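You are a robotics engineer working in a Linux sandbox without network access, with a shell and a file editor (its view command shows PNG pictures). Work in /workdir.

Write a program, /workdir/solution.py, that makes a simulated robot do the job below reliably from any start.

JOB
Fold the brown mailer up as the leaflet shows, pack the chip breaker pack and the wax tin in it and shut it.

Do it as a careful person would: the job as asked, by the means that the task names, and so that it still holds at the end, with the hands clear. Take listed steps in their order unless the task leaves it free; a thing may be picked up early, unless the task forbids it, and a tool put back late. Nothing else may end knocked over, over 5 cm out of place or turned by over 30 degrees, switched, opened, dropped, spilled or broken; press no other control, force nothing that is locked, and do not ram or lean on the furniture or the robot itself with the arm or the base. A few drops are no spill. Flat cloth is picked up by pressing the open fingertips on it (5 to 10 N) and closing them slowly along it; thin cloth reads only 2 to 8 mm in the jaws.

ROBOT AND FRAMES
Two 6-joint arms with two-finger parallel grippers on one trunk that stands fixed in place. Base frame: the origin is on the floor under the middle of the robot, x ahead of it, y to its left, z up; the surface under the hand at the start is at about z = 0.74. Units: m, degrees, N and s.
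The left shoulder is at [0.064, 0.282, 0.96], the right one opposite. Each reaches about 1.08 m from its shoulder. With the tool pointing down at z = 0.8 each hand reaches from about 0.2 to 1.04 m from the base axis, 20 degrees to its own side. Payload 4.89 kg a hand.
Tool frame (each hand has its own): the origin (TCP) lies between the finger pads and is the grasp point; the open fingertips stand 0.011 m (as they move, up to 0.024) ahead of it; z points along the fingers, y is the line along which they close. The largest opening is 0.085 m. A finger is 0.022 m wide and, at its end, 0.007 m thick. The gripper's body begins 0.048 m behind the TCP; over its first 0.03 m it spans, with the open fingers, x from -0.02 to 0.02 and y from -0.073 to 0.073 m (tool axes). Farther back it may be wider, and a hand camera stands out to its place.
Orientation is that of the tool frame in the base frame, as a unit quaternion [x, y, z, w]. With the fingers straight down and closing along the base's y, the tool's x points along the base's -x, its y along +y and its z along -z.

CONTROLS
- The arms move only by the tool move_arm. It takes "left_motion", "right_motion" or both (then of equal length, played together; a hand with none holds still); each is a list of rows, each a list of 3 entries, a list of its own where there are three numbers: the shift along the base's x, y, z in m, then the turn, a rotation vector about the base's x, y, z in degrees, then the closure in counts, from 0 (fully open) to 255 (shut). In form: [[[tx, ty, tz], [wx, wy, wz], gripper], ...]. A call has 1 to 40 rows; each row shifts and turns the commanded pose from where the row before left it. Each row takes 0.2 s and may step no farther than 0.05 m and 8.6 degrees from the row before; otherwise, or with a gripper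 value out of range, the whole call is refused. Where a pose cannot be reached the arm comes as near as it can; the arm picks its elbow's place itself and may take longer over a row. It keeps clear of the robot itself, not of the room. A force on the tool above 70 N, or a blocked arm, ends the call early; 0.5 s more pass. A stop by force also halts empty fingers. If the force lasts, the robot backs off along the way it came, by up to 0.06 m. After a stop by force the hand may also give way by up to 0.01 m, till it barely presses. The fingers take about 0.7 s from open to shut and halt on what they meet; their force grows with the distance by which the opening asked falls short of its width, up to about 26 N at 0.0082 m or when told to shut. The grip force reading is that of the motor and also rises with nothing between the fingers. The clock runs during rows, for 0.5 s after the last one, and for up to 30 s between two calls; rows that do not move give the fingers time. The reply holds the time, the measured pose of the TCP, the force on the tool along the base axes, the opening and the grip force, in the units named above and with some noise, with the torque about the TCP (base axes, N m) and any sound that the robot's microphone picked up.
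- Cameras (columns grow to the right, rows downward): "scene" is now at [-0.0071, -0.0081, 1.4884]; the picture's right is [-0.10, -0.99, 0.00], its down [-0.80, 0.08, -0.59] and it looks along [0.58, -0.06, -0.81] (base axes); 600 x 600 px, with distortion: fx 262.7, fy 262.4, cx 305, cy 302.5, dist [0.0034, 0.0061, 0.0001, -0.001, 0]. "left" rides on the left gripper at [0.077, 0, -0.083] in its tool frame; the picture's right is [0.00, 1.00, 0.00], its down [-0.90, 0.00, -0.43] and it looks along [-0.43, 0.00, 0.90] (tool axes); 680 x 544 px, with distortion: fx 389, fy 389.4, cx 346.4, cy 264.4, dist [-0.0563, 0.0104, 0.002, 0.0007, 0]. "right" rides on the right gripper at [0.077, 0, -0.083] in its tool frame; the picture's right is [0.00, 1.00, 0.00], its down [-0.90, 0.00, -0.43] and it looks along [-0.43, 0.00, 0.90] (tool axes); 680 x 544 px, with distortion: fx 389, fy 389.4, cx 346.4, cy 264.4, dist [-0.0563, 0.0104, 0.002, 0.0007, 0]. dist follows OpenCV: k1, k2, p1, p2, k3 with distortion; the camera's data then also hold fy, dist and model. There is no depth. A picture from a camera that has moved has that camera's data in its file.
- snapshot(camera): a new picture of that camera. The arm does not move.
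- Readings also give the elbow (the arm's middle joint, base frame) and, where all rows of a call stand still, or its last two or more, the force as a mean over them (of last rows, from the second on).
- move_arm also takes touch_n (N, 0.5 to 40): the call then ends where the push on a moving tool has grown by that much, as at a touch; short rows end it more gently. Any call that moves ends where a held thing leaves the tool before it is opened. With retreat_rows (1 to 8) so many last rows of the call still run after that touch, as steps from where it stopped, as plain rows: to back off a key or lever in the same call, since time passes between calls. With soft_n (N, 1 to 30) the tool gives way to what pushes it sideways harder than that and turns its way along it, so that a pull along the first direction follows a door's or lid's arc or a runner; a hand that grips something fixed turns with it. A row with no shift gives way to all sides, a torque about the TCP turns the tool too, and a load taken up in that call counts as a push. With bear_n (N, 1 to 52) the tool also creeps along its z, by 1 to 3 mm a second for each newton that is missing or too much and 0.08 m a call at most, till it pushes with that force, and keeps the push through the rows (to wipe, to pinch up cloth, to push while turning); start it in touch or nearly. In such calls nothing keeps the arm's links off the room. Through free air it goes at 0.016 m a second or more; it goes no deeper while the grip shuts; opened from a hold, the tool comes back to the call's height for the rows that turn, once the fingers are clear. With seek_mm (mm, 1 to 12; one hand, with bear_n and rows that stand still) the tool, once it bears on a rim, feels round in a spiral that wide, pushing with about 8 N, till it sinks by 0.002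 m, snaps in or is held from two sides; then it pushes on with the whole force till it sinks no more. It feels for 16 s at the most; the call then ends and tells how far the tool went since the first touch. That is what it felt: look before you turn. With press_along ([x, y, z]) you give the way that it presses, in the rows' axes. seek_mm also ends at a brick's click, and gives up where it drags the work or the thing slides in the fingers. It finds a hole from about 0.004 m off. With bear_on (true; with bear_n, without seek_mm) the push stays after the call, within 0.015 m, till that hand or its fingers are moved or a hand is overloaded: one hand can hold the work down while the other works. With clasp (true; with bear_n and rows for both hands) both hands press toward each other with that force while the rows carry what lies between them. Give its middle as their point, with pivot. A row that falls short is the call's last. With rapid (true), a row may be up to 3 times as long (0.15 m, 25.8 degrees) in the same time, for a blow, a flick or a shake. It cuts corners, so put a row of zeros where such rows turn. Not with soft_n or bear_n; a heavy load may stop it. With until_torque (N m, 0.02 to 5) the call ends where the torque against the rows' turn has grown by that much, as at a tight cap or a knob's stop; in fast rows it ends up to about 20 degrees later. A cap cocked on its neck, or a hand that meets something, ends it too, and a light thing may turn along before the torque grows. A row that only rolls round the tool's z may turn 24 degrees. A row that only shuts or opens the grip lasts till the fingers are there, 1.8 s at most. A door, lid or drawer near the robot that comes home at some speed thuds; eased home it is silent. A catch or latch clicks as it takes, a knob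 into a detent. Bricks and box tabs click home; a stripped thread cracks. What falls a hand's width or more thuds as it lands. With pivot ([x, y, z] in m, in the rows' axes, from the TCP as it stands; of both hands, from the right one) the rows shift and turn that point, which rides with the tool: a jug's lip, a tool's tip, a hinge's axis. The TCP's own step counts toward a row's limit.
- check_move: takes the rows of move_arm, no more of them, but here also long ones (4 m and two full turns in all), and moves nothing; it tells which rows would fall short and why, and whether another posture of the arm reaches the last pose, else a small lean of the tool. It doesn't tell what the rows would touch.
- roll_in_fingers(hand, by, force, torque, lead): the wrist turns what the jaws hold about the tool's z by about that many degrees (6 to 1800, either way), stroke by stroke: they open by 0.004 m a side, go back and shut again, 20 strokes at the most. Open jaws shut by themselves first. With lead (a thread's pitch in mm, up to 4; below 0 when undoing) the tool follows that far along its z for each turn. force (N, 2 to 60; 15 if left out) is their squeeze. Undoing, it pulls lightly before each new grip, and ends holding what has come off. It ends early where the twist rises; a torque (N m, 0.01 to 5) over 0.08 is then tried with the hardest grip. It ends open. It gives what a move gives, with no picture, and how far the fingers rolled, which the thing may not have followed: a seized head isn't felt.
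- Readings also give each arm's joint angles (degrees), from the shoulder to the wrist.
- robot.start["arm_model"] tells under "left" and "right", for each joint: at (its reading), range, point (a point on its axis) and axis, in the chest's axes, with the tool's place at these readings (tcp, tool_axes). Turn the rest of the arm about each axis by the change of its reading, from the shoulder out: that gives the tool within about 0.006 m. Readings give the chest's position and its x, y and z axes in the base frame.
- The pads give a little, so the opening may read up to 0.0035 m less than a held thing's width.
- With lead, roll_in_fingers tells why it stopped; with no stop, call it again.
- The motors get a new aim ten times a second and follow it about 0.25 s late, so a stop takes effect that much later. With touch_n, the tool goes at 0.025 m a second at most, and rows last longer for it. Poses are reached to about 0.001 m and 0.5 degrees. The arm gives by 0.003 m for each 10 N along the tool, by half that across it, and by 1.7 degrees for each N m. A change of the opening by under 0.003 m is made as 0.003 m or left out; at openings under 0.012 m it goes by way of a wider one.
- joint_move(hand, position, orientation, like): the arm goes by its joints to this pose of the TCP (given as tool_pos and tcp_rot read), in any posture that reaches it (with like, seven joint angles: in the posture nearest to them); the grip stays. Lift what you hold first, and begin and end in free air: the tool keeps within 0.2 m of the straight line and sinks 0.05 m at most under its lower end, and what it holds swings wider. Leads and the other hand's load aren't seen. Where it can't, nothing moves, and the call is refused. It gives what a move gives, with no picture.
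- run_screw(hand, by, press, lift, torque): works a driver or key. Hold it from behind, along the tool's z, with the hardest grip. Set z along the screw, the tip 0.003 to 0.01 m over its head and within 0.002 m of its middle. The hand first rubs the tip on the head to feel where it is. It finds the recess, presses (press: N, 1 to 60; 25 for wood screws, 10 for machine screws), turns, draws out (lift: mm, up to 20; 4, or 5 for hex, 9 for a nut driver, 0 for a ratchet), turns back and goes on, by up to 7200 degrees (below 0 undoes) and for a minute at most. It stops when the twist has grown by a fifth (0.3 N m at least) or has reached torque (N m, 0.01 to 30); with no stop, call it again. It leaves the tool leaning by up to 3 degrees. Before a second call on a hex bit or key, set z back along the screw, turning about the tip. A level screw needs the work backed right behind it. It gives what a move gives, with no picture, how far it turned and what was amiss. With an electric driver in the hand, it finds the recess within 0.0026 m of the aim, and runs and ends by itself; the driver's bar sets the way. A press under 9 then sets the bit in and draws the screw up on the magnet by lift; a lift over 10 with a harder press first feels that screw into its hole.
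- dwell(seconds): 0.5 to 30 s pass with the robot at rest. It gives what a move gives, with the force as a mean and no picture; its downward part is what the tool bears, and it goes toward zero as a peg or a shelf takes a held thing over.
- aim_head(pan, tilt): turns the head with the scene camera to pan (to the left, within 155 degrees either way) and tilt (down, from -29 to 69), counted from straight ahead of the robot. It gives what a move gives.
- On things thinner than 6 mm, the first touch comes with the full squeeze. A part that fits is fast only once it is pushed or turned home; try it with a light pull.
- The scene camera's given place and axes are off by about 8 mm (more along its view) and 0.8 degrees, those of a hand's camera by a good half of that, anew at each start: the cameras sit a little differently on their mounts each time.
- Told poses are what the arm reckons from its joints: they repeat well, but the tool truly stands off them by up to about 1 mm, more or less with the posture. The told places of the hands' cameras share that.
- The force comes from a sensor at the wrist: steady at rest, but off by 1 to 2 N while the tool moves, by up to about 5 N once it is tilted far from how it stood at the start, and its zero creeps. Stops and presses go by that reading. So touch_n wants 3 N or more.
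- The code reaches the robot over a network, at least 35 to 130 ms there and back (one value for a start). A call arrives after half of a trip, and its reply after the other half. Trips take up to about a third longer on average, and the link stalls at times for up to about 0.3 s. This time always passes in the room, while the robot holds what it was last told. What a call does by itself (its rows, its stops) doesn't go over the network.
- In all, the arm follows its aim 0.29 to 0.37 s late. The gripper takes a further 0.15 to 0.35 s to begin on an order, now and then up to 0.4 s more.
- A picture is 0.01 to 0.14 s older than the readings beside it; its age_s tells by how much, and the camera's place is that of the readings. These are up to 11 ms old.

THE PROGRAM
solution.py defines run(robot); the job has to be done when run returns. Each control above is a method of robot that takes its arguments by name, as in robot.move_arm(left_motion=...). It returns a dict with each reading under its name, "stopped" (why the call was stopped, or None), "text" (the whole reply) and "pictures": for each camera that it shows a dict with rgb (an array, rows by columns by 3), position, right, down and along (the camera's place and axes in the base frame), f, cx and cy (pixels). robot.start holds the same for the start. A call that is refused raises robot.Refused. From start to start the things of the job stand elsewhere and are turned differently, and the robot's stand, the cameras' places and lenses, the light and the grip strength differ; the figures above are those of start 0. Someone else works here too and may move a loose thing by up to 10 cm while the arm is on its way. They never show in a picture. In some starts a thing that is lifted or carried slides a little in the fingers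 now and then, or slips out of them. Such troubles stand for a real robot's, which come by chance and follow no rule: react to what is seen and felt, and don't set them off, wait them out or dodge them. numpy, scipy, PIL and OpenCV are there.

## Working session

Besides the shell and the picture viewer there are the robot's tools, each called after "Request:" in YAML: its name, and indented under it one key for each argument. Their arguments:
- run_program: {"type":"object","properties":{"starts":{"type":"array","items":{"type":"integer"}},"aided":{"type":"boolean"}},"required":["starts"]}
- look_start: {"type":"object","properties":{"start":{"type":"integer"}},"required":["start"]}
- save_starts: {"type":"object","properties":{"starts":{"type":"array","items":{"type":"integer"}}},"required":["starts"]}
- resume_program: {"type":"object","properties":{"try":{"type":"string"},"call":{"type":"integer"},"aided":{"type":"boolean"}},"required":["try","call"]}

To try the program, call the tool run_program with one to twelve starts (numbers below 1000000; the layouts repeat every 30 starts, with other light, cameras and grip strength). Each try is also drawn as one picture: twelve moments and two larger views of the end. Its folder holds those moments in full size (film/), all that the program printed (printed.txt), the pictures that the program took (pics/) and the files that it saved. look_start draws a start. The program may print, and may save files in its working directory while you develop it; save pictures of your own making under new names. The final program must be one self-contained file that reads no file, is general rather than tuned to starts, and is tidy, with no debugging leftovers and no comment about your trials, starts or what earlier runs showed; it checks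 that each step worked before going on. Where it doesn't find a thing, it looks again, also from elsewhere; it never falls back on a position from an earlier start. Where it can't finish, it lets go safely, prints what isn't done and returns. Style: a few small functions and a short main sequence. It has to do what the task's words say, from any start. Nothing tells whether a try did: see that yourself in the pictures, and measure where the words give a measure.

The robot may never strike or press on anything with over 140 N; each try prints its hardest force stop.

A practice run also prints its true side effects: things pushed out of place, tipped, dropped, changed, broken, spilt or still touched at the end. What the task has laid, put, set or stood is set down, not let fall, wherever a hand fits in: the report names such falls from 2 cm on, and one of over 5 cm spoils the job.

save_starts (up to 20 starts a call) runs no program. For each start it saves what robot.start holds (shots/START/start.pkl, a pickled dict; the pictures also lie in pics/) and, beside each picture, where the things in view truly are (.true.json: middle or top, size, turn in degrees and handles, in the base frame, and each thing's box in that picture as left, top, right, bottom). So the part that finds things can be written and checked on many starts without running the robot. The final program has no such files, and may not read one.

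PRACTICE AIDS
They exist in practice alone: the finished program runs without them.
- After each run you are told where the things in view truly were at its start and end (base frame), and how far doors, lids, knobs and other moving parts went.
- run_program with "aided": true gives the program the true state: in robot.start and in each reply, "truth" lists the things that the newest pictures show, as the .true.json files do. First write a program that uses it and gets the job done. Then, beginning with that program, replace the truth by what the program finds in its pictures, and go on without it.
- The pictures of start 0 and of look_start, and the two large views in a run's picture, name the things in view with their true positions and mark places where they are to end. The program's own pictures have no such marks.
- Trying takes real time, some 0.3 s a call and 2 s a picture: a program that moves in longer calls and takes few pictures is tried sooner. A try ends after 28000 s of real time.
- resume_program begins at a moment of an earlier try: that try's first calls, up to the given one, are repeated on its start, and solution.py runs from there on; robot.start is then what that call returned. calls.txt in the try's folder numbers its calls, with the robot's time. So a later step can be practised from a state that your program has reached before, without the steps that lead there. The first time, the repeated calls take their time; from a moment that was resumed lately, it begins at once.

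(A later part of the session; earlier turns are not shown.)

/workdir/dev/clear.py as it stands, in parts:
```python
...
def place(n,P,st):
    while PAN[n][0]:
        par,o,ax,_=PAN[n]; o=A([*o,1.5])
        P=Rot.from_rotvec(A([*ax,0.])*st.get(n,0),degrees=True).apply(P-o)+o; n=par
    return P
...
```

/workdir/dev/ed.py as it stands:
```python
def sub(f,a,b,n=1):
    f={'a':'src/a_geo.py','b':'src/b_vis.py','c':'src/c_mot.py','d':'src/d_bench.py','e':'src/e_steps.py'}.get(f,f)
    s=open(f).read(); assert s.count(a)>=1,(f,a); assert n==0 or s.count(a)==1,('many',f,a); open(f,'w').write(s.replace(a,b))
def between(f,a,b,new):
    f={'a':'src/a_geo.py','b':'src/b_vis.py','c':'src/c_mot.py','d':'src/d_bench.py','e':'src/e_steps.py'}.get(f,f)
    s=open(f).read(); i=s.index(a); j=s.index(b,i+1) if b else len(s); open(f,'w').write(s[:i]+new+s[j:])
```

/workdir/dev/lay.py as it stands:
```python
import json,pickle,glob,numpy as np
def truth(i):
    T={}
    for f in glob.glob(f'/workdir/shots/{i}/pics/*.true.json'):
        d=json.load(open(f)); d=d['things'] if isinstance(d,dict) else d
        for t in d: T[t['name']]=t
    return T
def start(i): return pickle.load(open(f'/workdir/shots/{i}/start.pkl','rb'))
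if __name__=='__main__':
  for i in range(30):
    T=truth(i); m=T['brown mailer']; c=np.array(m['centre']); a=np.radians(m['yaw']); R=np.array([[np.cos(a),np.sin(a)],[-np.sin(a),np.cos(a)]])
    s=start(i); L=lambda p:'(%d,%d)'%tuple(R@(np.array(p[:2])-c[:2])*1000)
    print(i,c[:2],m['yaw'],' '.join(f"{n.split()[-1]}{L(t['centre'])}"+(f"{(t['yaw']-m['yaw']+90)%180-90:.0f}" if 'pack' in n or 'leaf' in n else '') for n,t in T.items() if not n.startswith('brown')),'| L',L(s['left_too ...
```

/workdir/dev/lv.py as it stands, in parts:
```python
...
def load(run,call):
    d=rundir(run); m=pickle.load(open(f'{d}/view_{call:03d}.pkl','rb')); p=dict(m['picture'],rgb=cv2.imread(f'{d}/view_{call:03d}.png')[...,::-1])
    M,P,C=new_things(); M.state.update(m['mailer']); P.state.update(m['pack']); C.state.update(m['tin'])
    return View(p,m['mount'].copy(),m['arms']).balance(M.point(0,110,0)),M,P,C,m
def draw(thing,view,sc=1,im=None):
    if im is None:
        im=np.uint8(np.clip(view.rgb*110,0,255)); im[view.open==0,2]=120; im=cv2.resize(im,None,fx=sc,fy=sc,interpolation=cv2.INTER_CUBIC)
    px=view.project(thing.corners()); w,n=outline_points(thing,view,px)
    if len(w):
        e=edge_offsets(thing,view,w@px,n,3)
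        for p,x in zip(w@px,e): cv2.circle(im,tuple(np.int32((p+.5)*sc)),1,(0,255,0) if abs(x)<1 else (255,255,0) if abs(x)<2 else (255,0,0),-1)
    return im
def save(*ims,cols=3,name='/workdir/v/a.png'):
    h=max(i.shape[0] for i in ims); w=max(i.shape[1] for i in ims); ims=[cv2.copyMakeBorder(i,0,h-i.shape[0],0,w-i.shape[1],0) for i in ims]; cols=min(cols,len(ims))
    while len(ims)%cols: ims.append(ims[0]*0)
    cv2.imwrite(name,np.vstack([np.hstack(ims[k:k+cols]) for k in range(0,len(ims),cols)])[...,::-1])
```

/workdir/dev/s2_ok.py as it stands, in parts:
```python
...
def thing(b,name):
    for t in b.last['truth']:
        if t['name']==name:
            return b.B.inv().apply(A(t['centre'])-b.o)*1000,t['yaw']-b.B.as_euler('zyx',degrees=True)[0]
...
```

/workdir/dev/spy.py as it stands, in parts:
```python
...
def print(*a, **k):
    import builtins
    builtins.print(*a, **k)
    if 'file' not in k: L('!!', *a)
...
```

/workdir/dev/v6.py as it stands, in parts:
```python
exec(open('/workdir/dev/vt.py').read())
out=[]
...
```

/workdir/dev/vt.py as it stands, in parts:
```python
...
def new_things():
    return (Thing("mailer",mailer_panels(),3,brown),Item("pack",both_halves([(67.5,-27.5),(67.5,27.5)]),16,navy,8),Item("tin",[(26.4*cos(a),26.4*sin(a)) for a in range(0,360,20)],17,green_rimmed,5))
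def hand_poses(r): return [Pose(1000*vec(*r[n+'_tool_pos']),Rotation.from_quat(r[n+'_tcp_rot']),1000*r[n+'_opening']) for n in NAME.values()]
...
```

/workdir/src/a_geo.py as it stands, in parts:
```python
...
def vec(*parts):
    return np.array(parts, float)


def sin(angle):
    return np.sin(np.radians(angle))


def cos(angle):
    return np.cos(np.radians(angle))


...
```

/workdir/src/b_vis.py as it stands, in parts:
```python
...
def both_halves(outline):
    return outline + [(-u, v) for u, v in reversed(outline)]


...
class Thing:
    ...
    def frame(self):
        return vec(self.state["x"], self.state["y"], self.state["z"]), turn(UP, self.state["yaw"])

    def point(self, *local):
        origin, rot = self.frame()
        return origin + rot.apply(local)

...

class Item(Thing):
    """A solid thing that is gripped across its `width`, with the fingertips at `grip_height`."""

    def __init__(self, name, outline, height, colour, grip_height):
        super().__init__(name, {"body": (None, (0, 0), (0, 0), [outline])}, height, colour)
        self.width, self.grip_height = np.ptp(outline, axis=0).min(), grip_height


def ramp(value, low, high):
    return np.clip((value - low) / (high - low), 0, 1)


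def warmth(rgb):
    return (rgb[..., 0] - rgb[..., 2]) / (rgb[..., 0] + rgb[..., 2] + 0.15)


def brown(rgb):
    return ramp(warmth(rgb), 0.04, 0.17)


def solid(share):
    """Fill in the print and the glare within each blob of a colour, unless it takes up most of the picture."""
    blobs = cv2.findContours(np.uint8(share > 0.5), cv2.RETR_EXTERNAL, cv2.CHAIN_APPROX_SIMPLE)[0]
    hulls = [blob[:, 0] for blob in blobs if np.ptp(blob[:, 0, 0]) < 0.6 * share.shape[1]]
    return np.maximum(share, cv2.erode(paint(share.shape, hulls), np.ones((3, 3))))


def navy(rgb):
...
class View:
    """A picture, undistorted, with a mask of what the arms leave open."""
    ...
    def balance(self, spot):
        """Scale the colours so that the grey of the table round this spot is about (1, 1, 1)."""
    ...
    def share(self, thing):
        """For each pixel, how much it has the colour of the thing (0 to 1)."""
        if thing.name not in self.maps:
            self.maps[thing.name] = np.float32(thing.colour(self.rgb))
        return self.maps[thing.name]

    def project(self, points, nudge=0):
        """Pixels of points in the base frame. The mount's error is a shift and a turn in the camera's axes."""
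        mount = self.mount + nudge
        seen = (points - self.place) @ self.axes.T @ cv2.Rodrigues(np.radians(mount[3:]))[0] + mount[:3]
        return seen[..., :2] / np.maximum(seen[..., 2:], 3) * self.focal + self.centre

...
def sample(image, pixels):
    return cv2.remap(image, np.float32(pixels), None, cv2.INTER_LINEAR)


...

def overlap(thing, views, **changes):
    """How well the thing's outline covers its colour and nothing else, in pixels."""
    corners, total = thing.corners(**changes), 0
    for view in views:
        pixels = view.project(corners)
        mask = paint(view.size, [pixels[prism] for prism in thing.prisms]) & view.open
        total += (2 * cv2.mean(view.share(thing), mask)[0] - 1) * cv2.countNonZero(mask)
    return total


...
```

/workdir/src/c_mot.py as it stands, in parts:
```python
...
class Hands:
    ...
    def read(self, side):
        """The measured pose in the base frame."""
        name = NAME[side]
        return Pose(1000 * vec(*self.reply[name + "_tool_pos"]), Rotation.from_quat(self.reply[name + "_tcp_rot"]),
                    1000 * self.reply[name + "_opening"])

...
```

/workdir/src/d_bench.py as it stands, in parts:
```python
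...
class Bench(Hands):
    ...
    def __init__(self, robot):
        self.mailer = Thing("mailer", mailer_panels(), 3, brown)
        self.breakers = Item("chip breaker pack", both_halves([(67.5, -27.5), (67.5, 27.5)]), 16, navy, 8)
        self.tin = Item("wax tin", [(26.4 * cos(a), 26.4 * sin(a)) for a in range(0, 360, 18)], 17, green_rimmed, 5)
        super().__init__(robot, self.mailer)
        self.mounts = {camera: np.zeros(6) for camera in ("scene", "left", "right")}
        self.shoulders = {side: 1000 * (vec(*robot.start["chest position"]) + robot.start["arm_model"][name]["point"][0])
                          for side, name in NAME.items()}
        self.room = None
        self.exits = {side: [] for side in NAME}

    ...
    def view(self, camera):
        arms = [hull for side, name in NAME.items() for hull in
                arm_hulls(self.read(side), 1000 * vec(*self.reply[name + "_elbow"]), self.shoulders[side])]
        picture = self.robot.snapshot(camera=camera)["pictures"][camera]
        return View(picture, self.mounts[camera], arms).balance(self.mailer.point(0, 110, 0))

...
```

```bash
cd /workdir && ls runs/048_start4/view_29*.png; cat > /tmp/t.py <<'P'
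exec(open('/workdir/dev/lv.py').read())
ims=[]
for r,c,k in (('048_start11',309,0),('048_start11',338,0),('048_start11',402,0),('048_start4',293,0),('048_start5',333,1),('048_start5',339,1)):
    v,M,P,C,m=load(r,c); T=(P,C)[k]; t=m['T'][('chip breaker pack','wax tin')[k]]; T.state.update(x=1000*t['centre'][0],y=1000*t['centre'][1],z=1000*t['centre'][2]-8,yaw=t['yaw']); s=v.share(T)
    ims.append(cv2.resize(np.hstack([draw(T,v),np.uint8(np.dstack([s]*3)*255)]),None,fx=.5,fy=.5,interpolation=cv2.INTER_AREA))
save(*ims,cols=2)
P
python3 /tmp/t.py
```

```text
runs/048_start4/view_293.png
```

View /workdir/v/a.png

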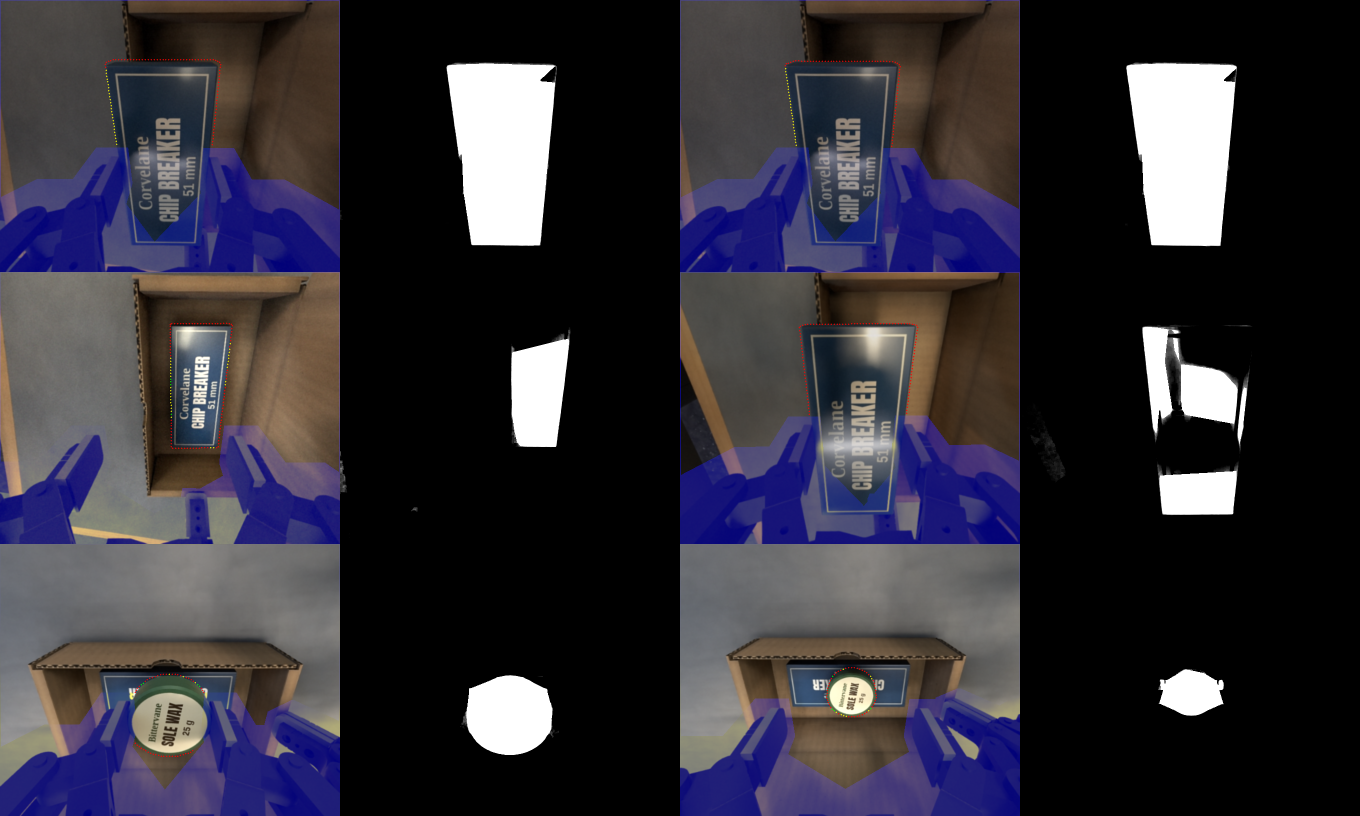

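```bash
cd /workdir && cat > /tmp/t.py <<'P'
exec(open('/workdir/dev/lv.py').read())
def face(thing,view,hu,hv,c=1.):
    v,u=np.mgrid[-hv:hv+c/2:c,-hu:hu+c/2:c]; o,r=thing.frame()
    return sample(view.rgb,view.project(o+np.dstack([u,v,np.full(u.shape,thing.height)])@r.as_matrix().T))
for r,c,k in (('047_start18',284,0),('047_start4',291,0),('046_start1',295,1),('046_start9',323,1)):
    v,M,P,C,m=load(r,c); T=(P,C)[k]; t=m['T'][('chip breaker pack','wax tin')[k]]; T.state.update(x=1000*t['centre'][0],y=1000*t['centre'][1],z=740,yaw=t['yaw'])
    g=face(T,v,(75,35)[k],35,.5).mean(2); hu=(75,35)[k]
    pu=g[70-8:70+8].mean(0) if k else g[70-38:70+38].mean(0); pv=g[:,2*hu-8:2*hu+8].mean(1) if k else g[:,30:270].mean(1)
    for p,h in ((pu,hu),(pv,35)):
        x=np.arange(len(p))/2-h
        if k: b=x[p>(p.max()+p.min())/2]; print('disc',b.min(),b.max(),p.max(),p.min())
        else: n=32; print('line',x[p[:n].argmax()],x[len(p)-n+p[-n:].argmax()],np.round(p[:n],1))
P
python3 /tmp/t.py
```

```text
line -63.0 62.0 [0.8 0.8 0.8 0.7 0.7 0.7 0.6 0.5 0.5 0.4 0.4 0.4 0.5 0.5 0.5 0.7 0.7 0.7 0.7 0.7 0.7 0.8 1.1 1.5 1.5 1.2 0.8 0.7 0.6 0.6 0.6 0.6]
line -21.5 23.5 [0.9 0.9 0.9 0.9 0.9 0.9 0.9 0.8 0.8 0.8 0.8 0.7 0.7 0.7 0.7 0.7 0.7 0.7 0.7 0.7 0.7 0.7 0.8 0.8 0.9 1.2 1.5 1.5 1.3 1.  0.8 0.7]
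line -62.5 62.5 [1.  1.  1.  1.  1.  0.9 0.9 0.9 0.9 0.9 0.9 0.9 0.9 0.9 0.9 0.9 0.9 0.9 0.8 0.8 0.8 0.8 0.9 1.1 1.3 1.4 1.3 1.1 1.  0.8 0.8 0.8]
line -22.0 23.0 [0.9 0.9 0.9 0.9 0.9 0.9 0.9 0.8 0.8 0.8 0.8 0.8 0.8 0.8 0.8 0.8 0.8 0.8 0.8 0.8 0.8 0.8 0.8 0.9 1.1 1.3 1.4 1.2 1.  0.9 0.8 0.8]
disc -22.0 23.0 1.9905401 0.353952
disc -22.5 22.5 1.7641355 0.49870694
disc -22.5 23.0 2.0574298 0.50914186
disc -23.5 22.0 1.9920802 0.45948708
```

```bash
cd /workdir && cat > /tmp/e1.py <<'P'
exec(open('/workdir/dev/ed.py').read())
between('b','class Item(Thing)','def ramp(','''class Item(Thing):
    """A solid thing that is gripped across its `width`, with the fingertips at `grip_height`.

    `label` is the outline of the pale print on its top, and `pen` the width of that line (-1 if it is filled).
    """

    def __init__(self, name, outline, height, colour, grip_height, label, pen):
        super().__init__(name, {"body": (None, (0, 0), (0, 0), [outline])}, height, colour)
        self.width, self.grip_height = np.ptp(outline, axis=0).min(), grip_height
        half = np.int32(np.max(outline, axis=0))
        fine = cv2.drawContours(np.zeros(8 * half[::-1] + 4, np.float32), [np.int32(4 * (label + half) + 2)], 0, 1, 4 * pen)
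        self.label = contrast(cv2.resize(fine, None, fx=0.25, fy=0.25, interpolation=cv2.INTER_AREA))


def contrast(image):
    return cv2.GaussianBlur(image, (0, 0), 0.8) - cv2.GaussianBlur(image, (0, 0), 2.5)


def oblong(u, v):
    return both_halves([(u, -v), (u, v)])


def circle(radius):
    return [(radius * cos(a), radius * sin(a)) for a in range(0, 360, 15)]


''')
sub('b','''def overlap(thing''','''def match_label(item, view, reach):
    """Shift the item, by up to `reach`, to where its label fits best; gives how well it does (1 at best)."""
    half = np.array(item.label.shape) // 2 + reach
    v, u = np.mgrid[-half[0]:half[0] + 1, -half[1]:half[1] + 1]
    origin, rot = item.frame()
    top = origin + np.dstack([u, v, np.full(u.shape, item.height)]) @ rot.as_matrix().T
    marks = np.tanh(15 * contrast(np.log(sample(view.rgb.mean(2), view.project(top)) + 0.2)))
    _, best, _, where = cv2.minMaxLoc(cv2.matchTemplate(marks, item.label / np.abs(item.label).sum(), cv2.TM_CCORR))
    item.state["x"], item.state["y"], _ = item.point(where[0] - reach, where[1] - reach, 0)
    return best


def overlap(thing''')
sub('d','both_halves([(67.5, -27.5), (67.5, 27.5)]), 16, navy, 8)','oblong(67.5, 27.5), 16, navy, 8, oblong(62.5, 22.5), 1)')
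sub('d','[(26.4 * cos(a), 26.4 * sin(a)) for a in range(0, 360, 18)], 17, green_rimmed, 5)','circle(26.4), 17, green_rimmed, 5, circle(22.5), -1)')
for f in ('dev/lv.py','dev/vt.py'):
    sub(f,'both_halves([(67.5,-27.5),(67.5,27.5)]),16,navy,8)','oblong(67.5,27.5),16,navy,8,oblong(62.5,22.5),1)'); sub(f,'[(26.4*cos(a),26.4*sin(a)) for a in range(0,360,20)],17,green_rimmed,5)','circle(26.4),17,green_rimmed,5,circle(22.5),-1)')
P
python3 /tmp/e1.py; cat > dev/v7.py <<'P'
# label matching on all saved hand views
exec(open('/workdir/dev/lv.py').read())
import os, collections
res=collections.defaultdict(list); rng=np.random.default_rng(0)
for d in sorted(sum([glob.glob(f'/workdir/runs/{a}*') for a in sys.argv[1:]],[])):
    L=open(d+'/log.txt').read(); calls=re.findall(r'(?:fit|label) (chip breaker pack|wax tin) #(\d+)',L)
    if d.endswith('047_start5'): calls+=[('chip breaker pack','311'),('chip breaker pack','326')]
    if d.endswith('048_start4'): calls+=[('chip breaker pack',c) for c in (293,322,351,380)]
    for n,c in sorted(set(calls)):
        c=int(c)
        if not os.path.exists(f'{d}/view_{c:03d}.pkl'): continue
        m=pickle.load(open(f'{d}/view_{c:03d}.pkl','rb'))
        if m['camera']=='scene': continue
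        p=dict(m['picture'],rgb=cv2.imread(f'{d}/view_{c:03d}.png')[...,::-1])
        M,P,C=new_things(); M.state.update(m['mailer']); v=View(p,m['mount'].copy(),m['arms']).balance(M.point(0,110,0))
        T=P if 'pack' in n else C; t=m['T'][n]; tr=1000*vec(*t['centre']); z=round(tr[2]-T.height/2)
        T.state.update(x=tr[0]+rng.uniform(-20,20),y=tr[1]+rng.uniform(-20,20),z=z,yaw=t['yaw']+rng.uniform(-1.5,1.5)); s=match_label(T,v,40)
        e=np.linalg.norm(vec(T.state['x'],T.state['y'])-tr[:2])
        T.state.update(x=tr[0],y=tr[1],yaw=t['yaw']); o=T.point(0,T.width/2+45,0) if T is C else T.point(0,0,0); T.state.update(x=o[0],y=o[1],yaw=t['yaw']+(0 if T is C else 25)); f=match_label(T,v,30)
        kind=n[-4:]+(' hand' if z>800 else ' far' if v.place[2]-z>330 else ' box' if z>742 else ' table'); res[kind].append((s,e,f,f'{d[-9:]}:{c}'))
for k,r in sorted(res.items()):
    r.sort(); print(k,len(r),'score min/med %.2f %.2f'%(r[0][0],r[len(r)//2][0]),r[0][3],'err med %.1f'%np.median([x[1] for x in r]),'worst',[(round(x[1],1),round(x[0],2),x[3]) for x in sorted(r,key=lambda x:-x[1])[:2]],'false max %.2f'%max(x[2] for x in r))
P
python3 dev/v7.py 045 046 047 048 | sed 's/np.float64//g'
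```

```text
Traceback (most recent call last):
  File "/workdir/dev/v7.py", line 9, in <module>
    for n,c in sorted(set(calls)):
               ~~~~~~^^^^^^^^^^^^
TypeError: '<' not supported between instances of 'int' and 'str'
```

```bash
cd /workdir; ls; ls dev src runs | head -120; wc -l src/*; cat dev/b.sh dev/mk2.sh
```

```text
__pycache__
dev
pics
runs
shots
solution.py
src
start0
v
dev:
b.sh
c1.py
clear.py
col.py
dry.py
dry2.py
e1.py
ed.py
goals.pkl
h2.py
ik.py
l.sh
lay.py
lg.sh
lib0.py
lib1.py
lock.py
lv.py
mk.sh
mk2.sh
mont.py
p2.py
p2_ok.py
poses.py
r.py
reach.pkl
reach.py
reach2.py
reach3.py
reach4.py
rect.py
s.sh
s2.py
s2_ok.py
spy.py
steps.py
summ.py
t1.py
t2.py
t3.py
t4.py
top.py
v.sh
v1.py
v2.py
v3.py
v4.py
v5.py
v6.py
v7.py
vt.py
x1.py
x2.py

runs:
003_start1
004_start1
005_start1
006_start1
007_start1
008_start1
009_start1
010_start1
011_start1
012_start1
013_start1
014_start1
015_start1
016_start1
017_start1
018_start1
019_start1
020_start1
021_start1
022_start1
023_start1
024_start1
025_start1
026_start1
027_start1
028_start1
029_start1
030_start1
031_start1
032_start1
033_start1
034_start1
035_start1
036_start1
037_start1
038_start11
038_start18
038_start23
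038_start28
039_start1
039_start11
039_start28
040_start28
041_start28
042_start0
042_start1
042_start11
043_start10
044_start0
045_start0
046_start1
046_start11
046_start18
046_start28
046_start4
046_start9
047_start11
047_start18
047_start24
047_start28
047_start4
047_start5
048_start11
048_start14
  101 src/a_geo.py
  391 src/b_vis.py
  115 src/c_mot.py
   76 src/d_bench.py
  580 src/e_steps.py
 1263 total
#!/bin/bash
# b.sh [LAST] [RUN STEP] : dev build; with RUN STEP prints the call number for resume_program
cd /workdir; cat src/[a-e]_*.py dev/spy.py > solution.py
sed -i "s/^FIRST, LAST = 0, 99/FIRST, LAST = 0, ${1:-99}/" solution.py
if [ -n "$2" ]; then python3 - "$2" "$3" <<'P'
import sys,glob
d=glob.glob(f'/workdir/runs/{sys.argv[1]}*')[0]; t=open(f'{d}/state_{int(sys.argv[2]):02d}.txt').read(); s=open('/workdir/solution.py').read()
open('/workdir/solution.py','w').write(s.replace('RESUME = None','RESUME = '+t)); r=eval(t); print(d,'call',r['calls'],'time',r['time'])
P
fi
python3 -m py_compile solution.py && echo ok
#!/bin/bash
cd /workdir; cat "$@" > solution.py; python3 -m py_compile solution.py && echo ok
```

```bash
cd /workdir; cat src/a_geo.py src/b_vis.py
```

```text
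"""Fold a die-cut mailer, pack the chip breaker pack and the wax tin, and shut it.

Lengths are in mm, angles in degrees. Moves are laid out in the mailer's frame: its origin is on the
table under the middle of the floor panel, u points to the right, v towards the lid and z up.
A side is RIGHT (+1) or LEFT (-1); it names both a hand and a half of the mailer.
"""
import itertools
import re
from collections import namedtuple

import cv2
import numpy as np
from scipy.spatial.transform import Rotation

RIGHT, LEFT = 1, -1
NAME = {RIGHT: "right", LEFT: "left"}
TABLE = 740.0
UP = np.array([0.0, 0.0, 1.0])
PLACE = {"x": 20, "y": 20, "yaw": 5}  # How far off a thing may be that has only been found roughly.


class Trouble(Exception):
    """A step went wrong and may be tried again."""


class Lost(Trouble):
    """The mailer is not seen where it was."""


class GiveUp(Exception):
    """The job cannot be finished."""


# ---------------------------------------------------------------- poses of the tool

def vec(*parts):
    return np.array(parts, float)


def sin(angle):
    return np.sin(np.radians(angle))


def cos(angle):
    return np.cos(np.radians(angle))


def turn(axis, angle):
    return Rotation.from_rotvec(np.multiply(axis, angle, dtype=float), degrees=True)


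class Pose(namedtuple("Pose", "point rot width")):
    """Place of the TCP, orientation of the tool and opening of the fingers."""

    def shift(self, *by):
        return self._replace(point=self.point + np.ravel(by))

    def turned(self, axis, angle):
        return Pose(turn(axis, angle).apply(self.point), turn(axis, angle) * self.rot, self.width)

    def opened(self, width):
        return self._replace(width=width)


def tool(camera=-90, out=0, back=0, side=RIGHT):
    """Fingers down with the camera at this bearing from outward, then leant outward and to the back."""
    if side == LEFT:
        camera, out = 180 - camera, -out
    return turn((-back, out, 0), 1) * turn(UP, camera - 180) * Rotation.from_quat([0, 1, 0, 0])


def finger_length(width):
    """How far the fingertips stand ahead of the TCP."""
    return np.sqrt(57.5 ** 2 - (width / 2 - 5.7) ** 2) - 33.2


def tip(point, rot, width=0):
    """The middle between the fingertips at this point."""
    return Pose(vec(*point) - rot.apply([0, 0, finger_length(width)]), rot, width)


def against(point, normal, rot):
    """The shut fingertips touching the plane with this point and normal."""
    x, y, z = np.abs(rot.inv().apply(normal))
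    return tip(vec(*point) + normal * (11 * x + max(6.5 * y, 12.5 * y - 6 * z)), rot)


def corner(point, rot):
    """The shut fingertips' edge that faces away from the camera at this point."""
    return tip(point + rot.apply([11, 0, 0]), rot)


def lookout(side):
    """Where a hand waits: above all flaps, with the mailer in view of its camera."""
    return tip((200 * side, 10, 280), tool(-90, 22, 3, side))



def beside(side, pose, height):
    """The pose moved out to where the way to the front of the box is clear of the raised lid."""
    return pose._replace(point=vec(250 * side, min(pose.point[1], 170), height))

# ---------------------------------------------------------------- the things, as hinged convex prisms

def both_halves(outline):
    return outline + [(-u, v) for u, v in reversed(outline)]


def mailer_panels():
    """For each panel of the flat blank: its parent, a point on its crease, the crease's axis, its outlines."""
    panels = {
        "floor": (None, (0, 0), (0, 0), [both_halves([(98.3, -54), (98.3, 54)])]),
        "front wall": ("floor", (0, -54), (-1, 0), [both_halves([(95, -54), (95, -112.5)])]),
        "back wall": ("floor", (0, 54), (1, 0), [both_halves([(95, 54), (95, 113)])]),
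        "lid": ("back wall", (0, 113), (1, 0), [both_halves([(87, 113), (87, 217.6)])]),
        "tuck": ("lid", (0, 217.6), (1, 0), [both_halves([(82, 217.6), (82, 255), (77, 265), (67, 270)])]),
    }
    ear = [(95, 56), (142, 56), (145, 59), (145, 95), (120, 109), (95, 110.5)]
    wing = [(87, 115), (100, 118), (112, 126), (125, 141), (136.5, 158), (136.5, 193), (87, 211)]
    inner = [(164.1, -51), (220.5, -48), (220.5, 48), (164.1, 51)]
    tab = [(218, 18), (223, 18), (223, 38), (218, 38)]
    for side, name in NAME.items():
        for part, parent, crease, outlines in (
                ("front ear", "front wall", 95, [[(u, -v) for u, v in ear]]),
                ("back ear", "back wall", 95, [ear]),
                ("wing", "lid", 87, [wing]),
                ("outer wall", "floor", 98.3, [[(98.3, -54), (157.4, -55), (157.4, 55), (98.3, 54)]]),
                ("wall top", name + " outer wall", 157.4, [[(157.4, -51), (164.1, -51), (164.1, 51), (157.4, 51)]]),
                ("inner wall", name + " wall top", 164.1, [inner, tab, [(u, -v) for u, v in tab]])):
            panels[f"{name} {part}"] = (parent, (crease * side, 0), (0, -side),
                                        [[(u * side, v) for u, v in outline] for outline in outlines])
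    return panels


class Thing:
    """A model of a thing. `state` holds its place (x, y, z, yaw) and the angle of each crease."""

    def __init__(self, name, panels, height, colour):
        self.name, self.height, self.colour = name, height, colour
        self.state = {"x": 500.0, "y": 0.0, "z": TABLE, "yaw": -90.0}
        self.panels, self.prisms = {}, []
        for panel, (parent, point, axis, outlines) in panels.items():
            flat = vec(*[(u, v, z) for outline in outlines for z in (0, height) for u, v in outline])
            self.panels[panel] = (parent, vec(*point, height / 2), np.radians(vec(*axis, 0)), flat)
            for outline in outlines:
                first = self.prisms[-1][-1] + 1 if self.prisms else 0
                self.prisms.append(np.arange(first, first + 2 * len(outline)))
            if parent:
                self.state[panel] = 0.0

    def frame(self):
        return vec(self.state["x"], self.state["y"], self.state["z"]), turn(UP, self.state["yaw"])

    def point(self, *local):
        origin, rot = self.frame()
        return origin + rot.apply(local)

    def corners(self, **changes):
        """All corners in the base frame, with these changes to the state."""
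        state = {**self.state, **changes}
        placed = {None: (cv2.Rodrigues(UP * np.radians(state["yaw"]))[0], vec(state["x"], state["y"], state["z"]))}
        points = []
        for panel, (parent, point, axis, flat) in self.panels.items():
            rot, shift = placed[parent]
            folded = rot @ cv2.Rodrigues(axis * state.get(panel, 0))[0]
            placed[panel] = folded, shift + (rot - folded) @ point
            points.append(flat @ folded.T + placed[panel][1])
        return np.vstack(points)


class Item(Thing):
    """A solid thing that is gripped across its `width`, with the fingertips at `grip_height`.

    `label` is the outline of the pale print on its top, and `pen` the width of that line (-1 if it is filled).
    """

    def __init__(self, name, outline, height, colour, grip_height, label, pen):
        super().__init__(name, {"body": (None, (0, 0), (0, 0), [outline])}, height, colour)
        self.width, self.grip_height = np.ptp(outline, axis=0).min(), grip_height
        half = np.int32(np.max(outline, axis=0))
        fine = cv2.drawContours(np.zeros(8 * half[::-1] + 4, np.float32), [np.int32(4 * (label + half) + 2)], 0, 1, 4 * pen)
        self.label = contrast(cv2.resize(fine, None, fx=0.25, fy=0.25, interpolation=cv2.INTER_AREA))


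def contrast(image):
    return cv2.GaussianBlur(image, (0, 0), 0.8) - cv2.GaussianBlur(image, (0, 0), 2.5)


def oblong(u, v):
    return both_halves([(u, -v), (u, v)])


def circle(radius):
    return [(radius * cos(a), radius * sin(a)) for a in range(0, 360, 15)]


def ramp(value, low, high):
    return np.clip((value - low) / (high - low), 0, 1)


def warmth(rgb):
    return (rgb[..., 0] - rgb[..., 2]) / (rgb[..., 0] + rgb[..., 2] + 0.15)


def brown(rgb):
    return ramp(warmth(rgb), 0.04, 0.17)


def solid(share):
    """Fill in the print and the glare within each blob of a colour, unless it takes up most of the picture."""
    blobs = cv2.findContours(np.uint8(share > 0.5), cv2.RETR_EXTERNAL, cv2.CHAIN_APPROX_SIMPLE)[0]
    hulls = [blob[:, 0] for blob in blobs if np.ptp(blob[:, 0, 0]) < 0.6 * share.shape[1]]
    return np.maximum(share, cv2.erode(paint(share.shape, hulls), np.ones((3, 3))))


def navy(rgb):
    plain = cv2.morphologyEx(rgb, cv2.MORPH_OPEN, np.ones((5, 5)))
    return solid(ramp(-warmth(plain), 0.08, 0.18) * ramp(-plain[..., 2], -2.2, -1.8) * ramp(plain[..., 2], 0.3, 0.45))


def green_rimmed(rgb):
    """A green rim and the pale label next to it."""
    rim = ramp((rgb[..., 1] - np.maximum(rgb[..., 0], rgb[..., 2])) / (rgb[..., 1] + 0.3), 0.025, 0.08)
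    label = ramp(rgb[..., 1], 1.2, 1.5) * ramp(-warmth(rgb), -0.18, -0.13) * cv2.dilate(rim, np.ones((31, 31)))
    return solid(np.maximum(rim, label))


# ---------------------------------------------------------------- pictures

class View:
    """A picture, undistorted, with a mask of what the arms leave open."""

    def __init__(self, picture, mount, arms):
        self.mount = mount
        self.place = 1000 * vec(*picture["position"])
        self.axes = vec(picture["right"], picture["down"], picture["along"])
        self.focal, self.centre = vec(picture["f"], picture["fy"]), vec(picture["cx"], picture["cy"])
        lens = vec((self.focal[0], 0, self.centre[0]), (0, self.focal[1], self.centre[1]), (0, 0, 1))
        self.raw = cv2.GaussianBlur(cv2.undistort(np.float32(picture["rgb"]), lens, vec(*picture["dist"])), (0, 0), 0.8)
        self.size = self.raw.shape[:2]
        in_front = [hull for hull in arms if ((hull - self.place) @ self.axes[2]).min() > 3]
        self.open = np.uint8((self.raw.sum(2) > 0) & (paint(self.size, map(self.project, in_front)) == 0))
        self.open = cv2.erode(self.open, np.ones((5, 5)), borderValue=0)
        self.rgb, self.maps = self.raw, {}

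    def balance(self, spot):
        """Scale the colours so that the grey of the table round this spot is about (1, 1, 1)."""
        around = self.from_above(self.raw * self.open[..., None], spot[:2] - 200, (81, 81), 5, TABLE).reshape(-1, 3)
        grey = around[(around.min(1) > 15) & (np.abs(warmth(around)) < 0.12)]
        if len(grey) < 100:
            grey = self.raw[self.open > 0]
        self.rgb, self.maps = self.raw / np.float32(np.median(grey, axis=0)), {}
        return self

    def share(self, thing):
        """For each pixel, how much it has the colour of the thing (0 to 1)."""
        if thing.name not in self.maps:
            self.maps[thing.name] = np.float32(thing.colour(self.rgb))
        return self.maps[thing.name]

    def project(self, points, nudge=0):
        """Pixels of points in the base frame. The mount's error is a shift and a turn in the camera's axes."""
        mount = self.mount + nudge
        seen = (points - self.place) @ self.axes.T @ cv2.Rodrigues(np.radians(mount[3:]))[0] + mount[:3]
        return seen[..., :2] / np.maximum(seen[..., 2:], 3) * self.focal + self.centre

    def from_above(self, image, low, shape, cell, height):
        """The image on a level grid: columns run along x and rows along y, from the corner `low`."""
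        rows, columns = np.indices(shape)
        points = np.dstack([low[0] + cell * columns, low[1] + cell * rows, np.full(shape, height)])
        return sample(image, self.project(points))


def sample(image, pixels):
    return cv2.remap(image, np.float32(pixels), None, cv2.INTER_LINEAR)


def paint(size, point_sets):
    """A mask of the convex hulls of these sets of pixels."""
    mask = np.zeros(size, np.uint8)
    for points in point_sets:
        cv2.fillConvexPoly(mask, cv2.convexHull(np.int32(np.clip(points, -8000, 8000) * 8)), 1, shift=3)
    return mask


def arm_hulls(pose, elbow, shoulder):
    """Convex hulls round the fingers, linkage, body and camera of a hand, and round its arm."""
    end, half = finger_length(pose.width), pose.width / 2
    parts = (((-14, 14, half - 3, half + 16, end + 2), (-14, 14, half - 3, half + 17, end - 45)),
             ((-20, 20, half - 3, half + 28, end - 36), (-20, 20, 0, 76, -46), (-20, 20, 0, 76, -80)),
             ((-58, 42, 0, 76, -75), (-62, 62, 0, 62, -330)),
             ((38, 102, 0, 20, -80), (38, 102, 0, 20, -128)))
    hand = [pose.point + pose.rot.apply([(x, y * sign, cut[4]) for cut in part for x in cut[:2] for y in cut[2:4]])
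            for part in parts for sign in NAME]
    cube = vec(*itertools.product((-1, 1), repeat=3))
    return hand + [shoulder + cube * (110, 170, 90), elbow + cube * 90,
                   pose.point + pose.rot.apply((0, 0, -290) + cube * (150, 150, 90))]


# ---------------------------------------------------------------- finding things in pictures

def search(thing, view, centre, reach, yaws):
    """Put the thing where its outline matches its colour best, within `reach` of `centre`; False if nowhere."""
    cell, level, centre = 4.0, thing.state["z"] + thing.height, centre[:2]
    outlines = []
    for yaw in yaws:
        rays = thing.corners(x=centre[0], y=centre[1], yaw=yaw) - view.place
        outlines.append((view.place[:2] + rays[:, :2] * (level - view.place[2]) / rays[:, 2:] - centre) / cell)
    half = int(np.abs(outlines).max()) + 6
    edge = half + int(reach / cell)
    share = view.from_above(view.share(thing) * view.open, centre - edge * cell, (2 * edge + 1,) * 2, cell, level)
    found = []
    for yaw, outline in zip(yaws, outlines):
        inside = paint((2 * half + 1,) * 2, [outline[prism] + half for prism in thing.prisms])
        rim = cv2.dilate(inside, np.ones((9, 9))) - inside
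        match = cv2.matchTemplate(share, np.float32(inside / inside.sum() - rim / rim.sum()), cv2.TM_CCORR)
        _, best, _, where = cv2.minMaxLoc(match)
        found.append((best, yaw, *(centre + (vec(*where) + half - edge) * cell)))
    best, yaw, x, y = max(found)
    if best > 0.4:
        thing.state.update(x=x, y=y, yaw=yaw)
    return best > 0.4


def match_label(item, view, reach):
    """Shift the item, by up to `reach`, to where its label fits best; gives how well it does (1 at best)."""
    half = np.array(item.label.shape) // 2 + reach
    v, u = np.mgrid[-half[0]:half[0] + 1, -half[1]:half[1] + 1]
    origin, rot = item.frame()
    top = origin + np.dstack([u, v, np.full(u.shape, item.height)]) @ rot.as_matrix().T
    marks = np.tanh(15 * contrast(np.log(sample(view.rgb.mean(2), view.project(top)) + 0.2)))
    _, best, _, where = cv2.minMaxLoc(cv2.matchTemplate(marks, item.label / np.abs(item.label).sum(), cv2.TM_CCORR))
    item.state["x"], item.state["y"], _ = item.point(where[0] - reach, where[1] - reach, 0)
    return best


def overlap(thing, views, **changes):
    """How well the thing's outline covers its colour and nothing else, in pixels."""
    corners, total = thing.corners(**changes), 0
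    for view in views:
        pixels = view.project(corners)
        mask = paint(view.size, [pixels[prism] for prism in thing.prisms]) & view.open
        total += (2 * cv2.mean(view.share(thing), mask)[0] - 1) * cv2.countNonZero(mask)
    return total


def scan(thing, views, ranges):
    """Try all combinations of these crease angles, and keep the best if it beats the present ones clearly."""
    tries = [dict(zip(ranges, angles)) for angles in itertools.product(*ranges.values())]
    scores = [overlap(thing, views, **changes) for changes in tries]
    if max(scores) > overlap(thing, views) + 100:
        thing.state.update(tries[int(np.argmax(scores))])


def outline_points(thing, view, pixels):
    """Points on the visible outline: weights of the corners that give them, and their outward normals."""
    weights, normals, unit = [], [], np.eye(len(pixels))
    for prism in thing.prisms:
        hull = prism[cv2.convexHull(np.float32(pixels[prism]), returnPoints=False)[:, 0]]
        for a, b in zip(hull, np.roll(hull, -1)):
            along = pixels[b] - pixels[a]
            length = np.hypot(*along)
            if 1 < length < 2000:
                count = int(length / 6) + 1
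                part = (np.arange(count)[:, None] + 0.5) / count
                weights.append(unit[a] * (1 - part) + unit[b] * part)
                normals += [vec(along[1], -along[0]) / length] * count
    if not weights:
        return [], []
    weights, normals = np.vstack(weights), np.array(normals)
    outside = (weights @ pixels)[:, None] + normals[:, None] * vec(2, 5)[:, None]
    free = np.float32(view.open & ~paint(view.size, [pixels[prism] for prism in thing.prisms]))
    seen = sample(free, outside).min(1) > 0.5
    return weights[seen], normals[seen]


def edge_offsets(thing, view, points, normals, reach):
    """How far along its normal from each point the thing's colour ends; NaN where no such edge is near."""
    offsets = np.arange(-reach - 4, reach + 5)
    lines = points[:, None] + normals[:, None] * offsets[:, None]
    drop = cv2.filter2D(sample(view.share(thing), lines), -1, vec((1, 2, 2, 0, -2, -2, -1)) / 5)
    drop *= cv2.erode(sample(view.open, lines), np.ones((1, 7)))
    best = (drop - 0.3 * np.abs(offsets) / reach)[:, 4:-4].argmax(1) + 4
    before, top, after = (drop[np.arange(len(best)), best + k] for k in (-1, 0, 1))
    exact = offsets[best] + np.clip((after - before) / (2 * np.maximum(2 * top - before - after, 1e-3)), -1, 1)
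    return np.where(top > 0.4, exact, np.nan)


def fit(thing, views, play, mounts=(), reaches=(24, 16, 10, 6, 4, 3, 3)):
    """Fit the outline to the pictures; gives the share of it that then lies on an edge.

    `play` tells how far each entry of the state is likely to be off. `mounts` lists (mount, play) of the
    cameras whose mounting errors are to be fitted, too.
    """
    spread = np.concatenate([list(play.values())] + [spread for _, spread in mounts])
    moved, agreeing = np.zeros(len(spread)), 0
    for reach in reaches:
        corners = thing.corners()
        varied = [thing.corners(**{key: thing.state[key] + 0.1}) for key in play]
        slopes, errors = [], []
        for view in views:
            pixels = view.project(corners)
            weights, normals = outline_points(thing, view, pixels)
            if not len(weights):
                continue
            changed = [view.project(points) for points in varied]
            changed += [view.project(corners, 0.1 * nudge * (mount is view.mount))
                        for mount, _ in mounts for nudge in np.eye(6)]
            slopes.append(np.array([(weights @ (other - pixels) * normals).sum(1) for other in changed]).T / 0.1)
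            errors.append(edge_offsets(thing, view, weights @ pixels, normals, reach))
        if not errors:
            return 0
        slopes, errors = np.vstack(slopes), np.concatenate(errors)
        agreeing = np.mean(np.abs(errors) < 2)
        slopes, errors = slopes[~np.isnan(errors)], errors[~np.isnan(errors)]
        change = np.zeros(len(spread))
        for _ in range(4):
            trust = 1 / (1 + ((errors - slopes @ change) / (reach / 4)) ** 2) / (reach / 2) ** 2
            change = np.linalg.solve(slopes.T * trust @ slopes + np.diag(spread ** -2.0),
                                     slopes.T * trust @ errors - moved / spread ** 2)
        moved += change
        for key, by in zip(play, change):
            thing.state[key] += by
        for (mount, _), by in zip(mounts, change[len(play):].reshape(-1, 6)):
            mount += by
    return agreeing



# ---------------------------------------------------------------- where to work

class Needs(namedtuple("Needs", "spots wrists handle")):
    """What a stage of the folding asks of the mailer's place.

    spots: points (u, v), each with the room wanted round it and what it costs to lack that room.
    wrists: for each hand, the points over which its wrist comes nearest to the shoulder or farthest from it.
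    handle: where (u, v) and with what lean the right hand presses to slide the mailer; the left one mirrors it.
    """


def spots(half, room, cost):
    return [(u, v, room, cost) for u, v in both_halves(half)]


FRONT_EDGE = [(30, -130), (60, -112), (120, -109), (145, -95), (221, -48), (240, 0)]
LID_EDGE = [(145, 65), (145, 95), (115, 125), (136, 158), (136, 193), (105, 205), (82, 235), (77, 265), (25, 270)]
FOR_END_WALLS = Needs(spots(FRONT_EDGE, 12, 1.5) + spots([(221, 48), (185, 50)] + LID_EDGE, 18, 8) + [(112, 225, 60, 3)],
                      {LEFT: [(-287, 16), (-117, 260)], RIGHT: [(138, 35), (2, -96), (117, 260)]}, (118, 82, 3))
FLAP_EDGE = [(95, -54), (160, -54), (190, -50), (221, -48), (221, 0), (221, 48), (190, 50), (160, 54), (128, 54)]
FOR_SIDE_WALLS = Needs(spots(FLAP_EDGE, 15, 6) + spots([(245, 0), (136, 70), (90, 130), (0, 140)], 50, 3),
                       {side: [(321 * side, 27), (181 * side, -62)] for side in NAME}, (146, -4, 8))


def survey(mailer, view):
    """From a view of the flat blank: a function that gives the width of bare table round points (x, y)."""
    cell, low = 4.0, mailer.point(0, 0, 0)[:2] - 560
    top = view.from_above(view.rgb, low, (281, 281), cell, TABLE)
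    shade = np.log(cv2.GaussianBlur(top, (0, 0), 0.8) + 0.1)
    slope = np.hypot(cv2.Sobel(shade, -1, 1, 0), cv2.Sobel(shade, -1, 0, 1)).max(2) / 8
    corners = (mailer.corners()[:, :2] - low) / cell
    blank = cv2.dilate(paint(slope.shape, [corners[prism] for prism in mailer.prisms]), np.ones((7, 7)))
    _, areas = cv2.connectedComponents(np.uint8(slope < 0.03) & ~blank, connectivity=4)
    near = vec(*(mailer.point(u, v, 0) for u, v in both_halves([(170, 80), (165, 130), (160, 190), (115, 240)])))
    columns, rows = np.int32((near[:, :2] - low) / cell).T
    table = np.isin(areas, [area for area in areas[rows, columns] if area and (areas == area).sum() > 400])
    free = cv2.morphologyEx(np.uint8(table) | blank, cv2.MORPH_CLOSE, np.ones((3, 3)))
    room = cv2.distanceTransform(free, cv2.DIST_L2, 5) * cell
    return lambda points: sample(room, (points - low) / cell)


def best_move(mailer, room, shoulders, needs, effort):
    """The shift (x, y) and turn that meet the needs best; nought unless they gain more than `effort`."""
    moves = vec(*itertools.product(range(-120, 121, 10), range(-120, 121, 10), range(-45, 46, 3)))
    x, y, yaw = (mailer.state[key] for key in PLACE)

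    def placed(points, part):
        plane = (points[:, 0] + 1j * points[:, 1]) * np.exp(1j * np.radians(yaw + part * moves[:, 2:]))
        return np.dstack([plane.real, plane.imag]) + ((x, y) + part * moves[:, :2])[:, None]

    def lack(points, part, wanted):
        return (1 - ramp(room(placed(points, part)) / wanted, 0, 1)) ** 2

    points = vec(*needs.spots)
    rim = points[(points[:, 1] > 0) & (points[:, 2] < 20)]
    shoved = np.maximum.accumulate([lack(rim, part, 6) for part in np.linspace(0.15, 1, 6)])
    cost = lack(points, 1, points[:, 2]) @ points[:, 3] + 6 * shoved.sum((0, 2))
    for side, wrists in needs.wrists.items():
        reach = np.linalg.norm(placed(vec(*wrists), 1) - shoulders[side][:2], axis=2)
        cost += (np.maximum(0, 370 - reach.min(1)) / 22) ** 3 + (np.maximum(0, reach.max(1) - 865) / 14) ** 2
    cost += (np.maximum(0, x + moves[:, 0] - 560) / 80) ** 2 + (((yaw + moves[:, 2] + 270) % 360 - 180) / 22) ** 2
    cost += ((moves / (150, 150, 90)) ** 2).sum(1) + effort * moves.any(1)
    return moves[cost.argmin()]
```

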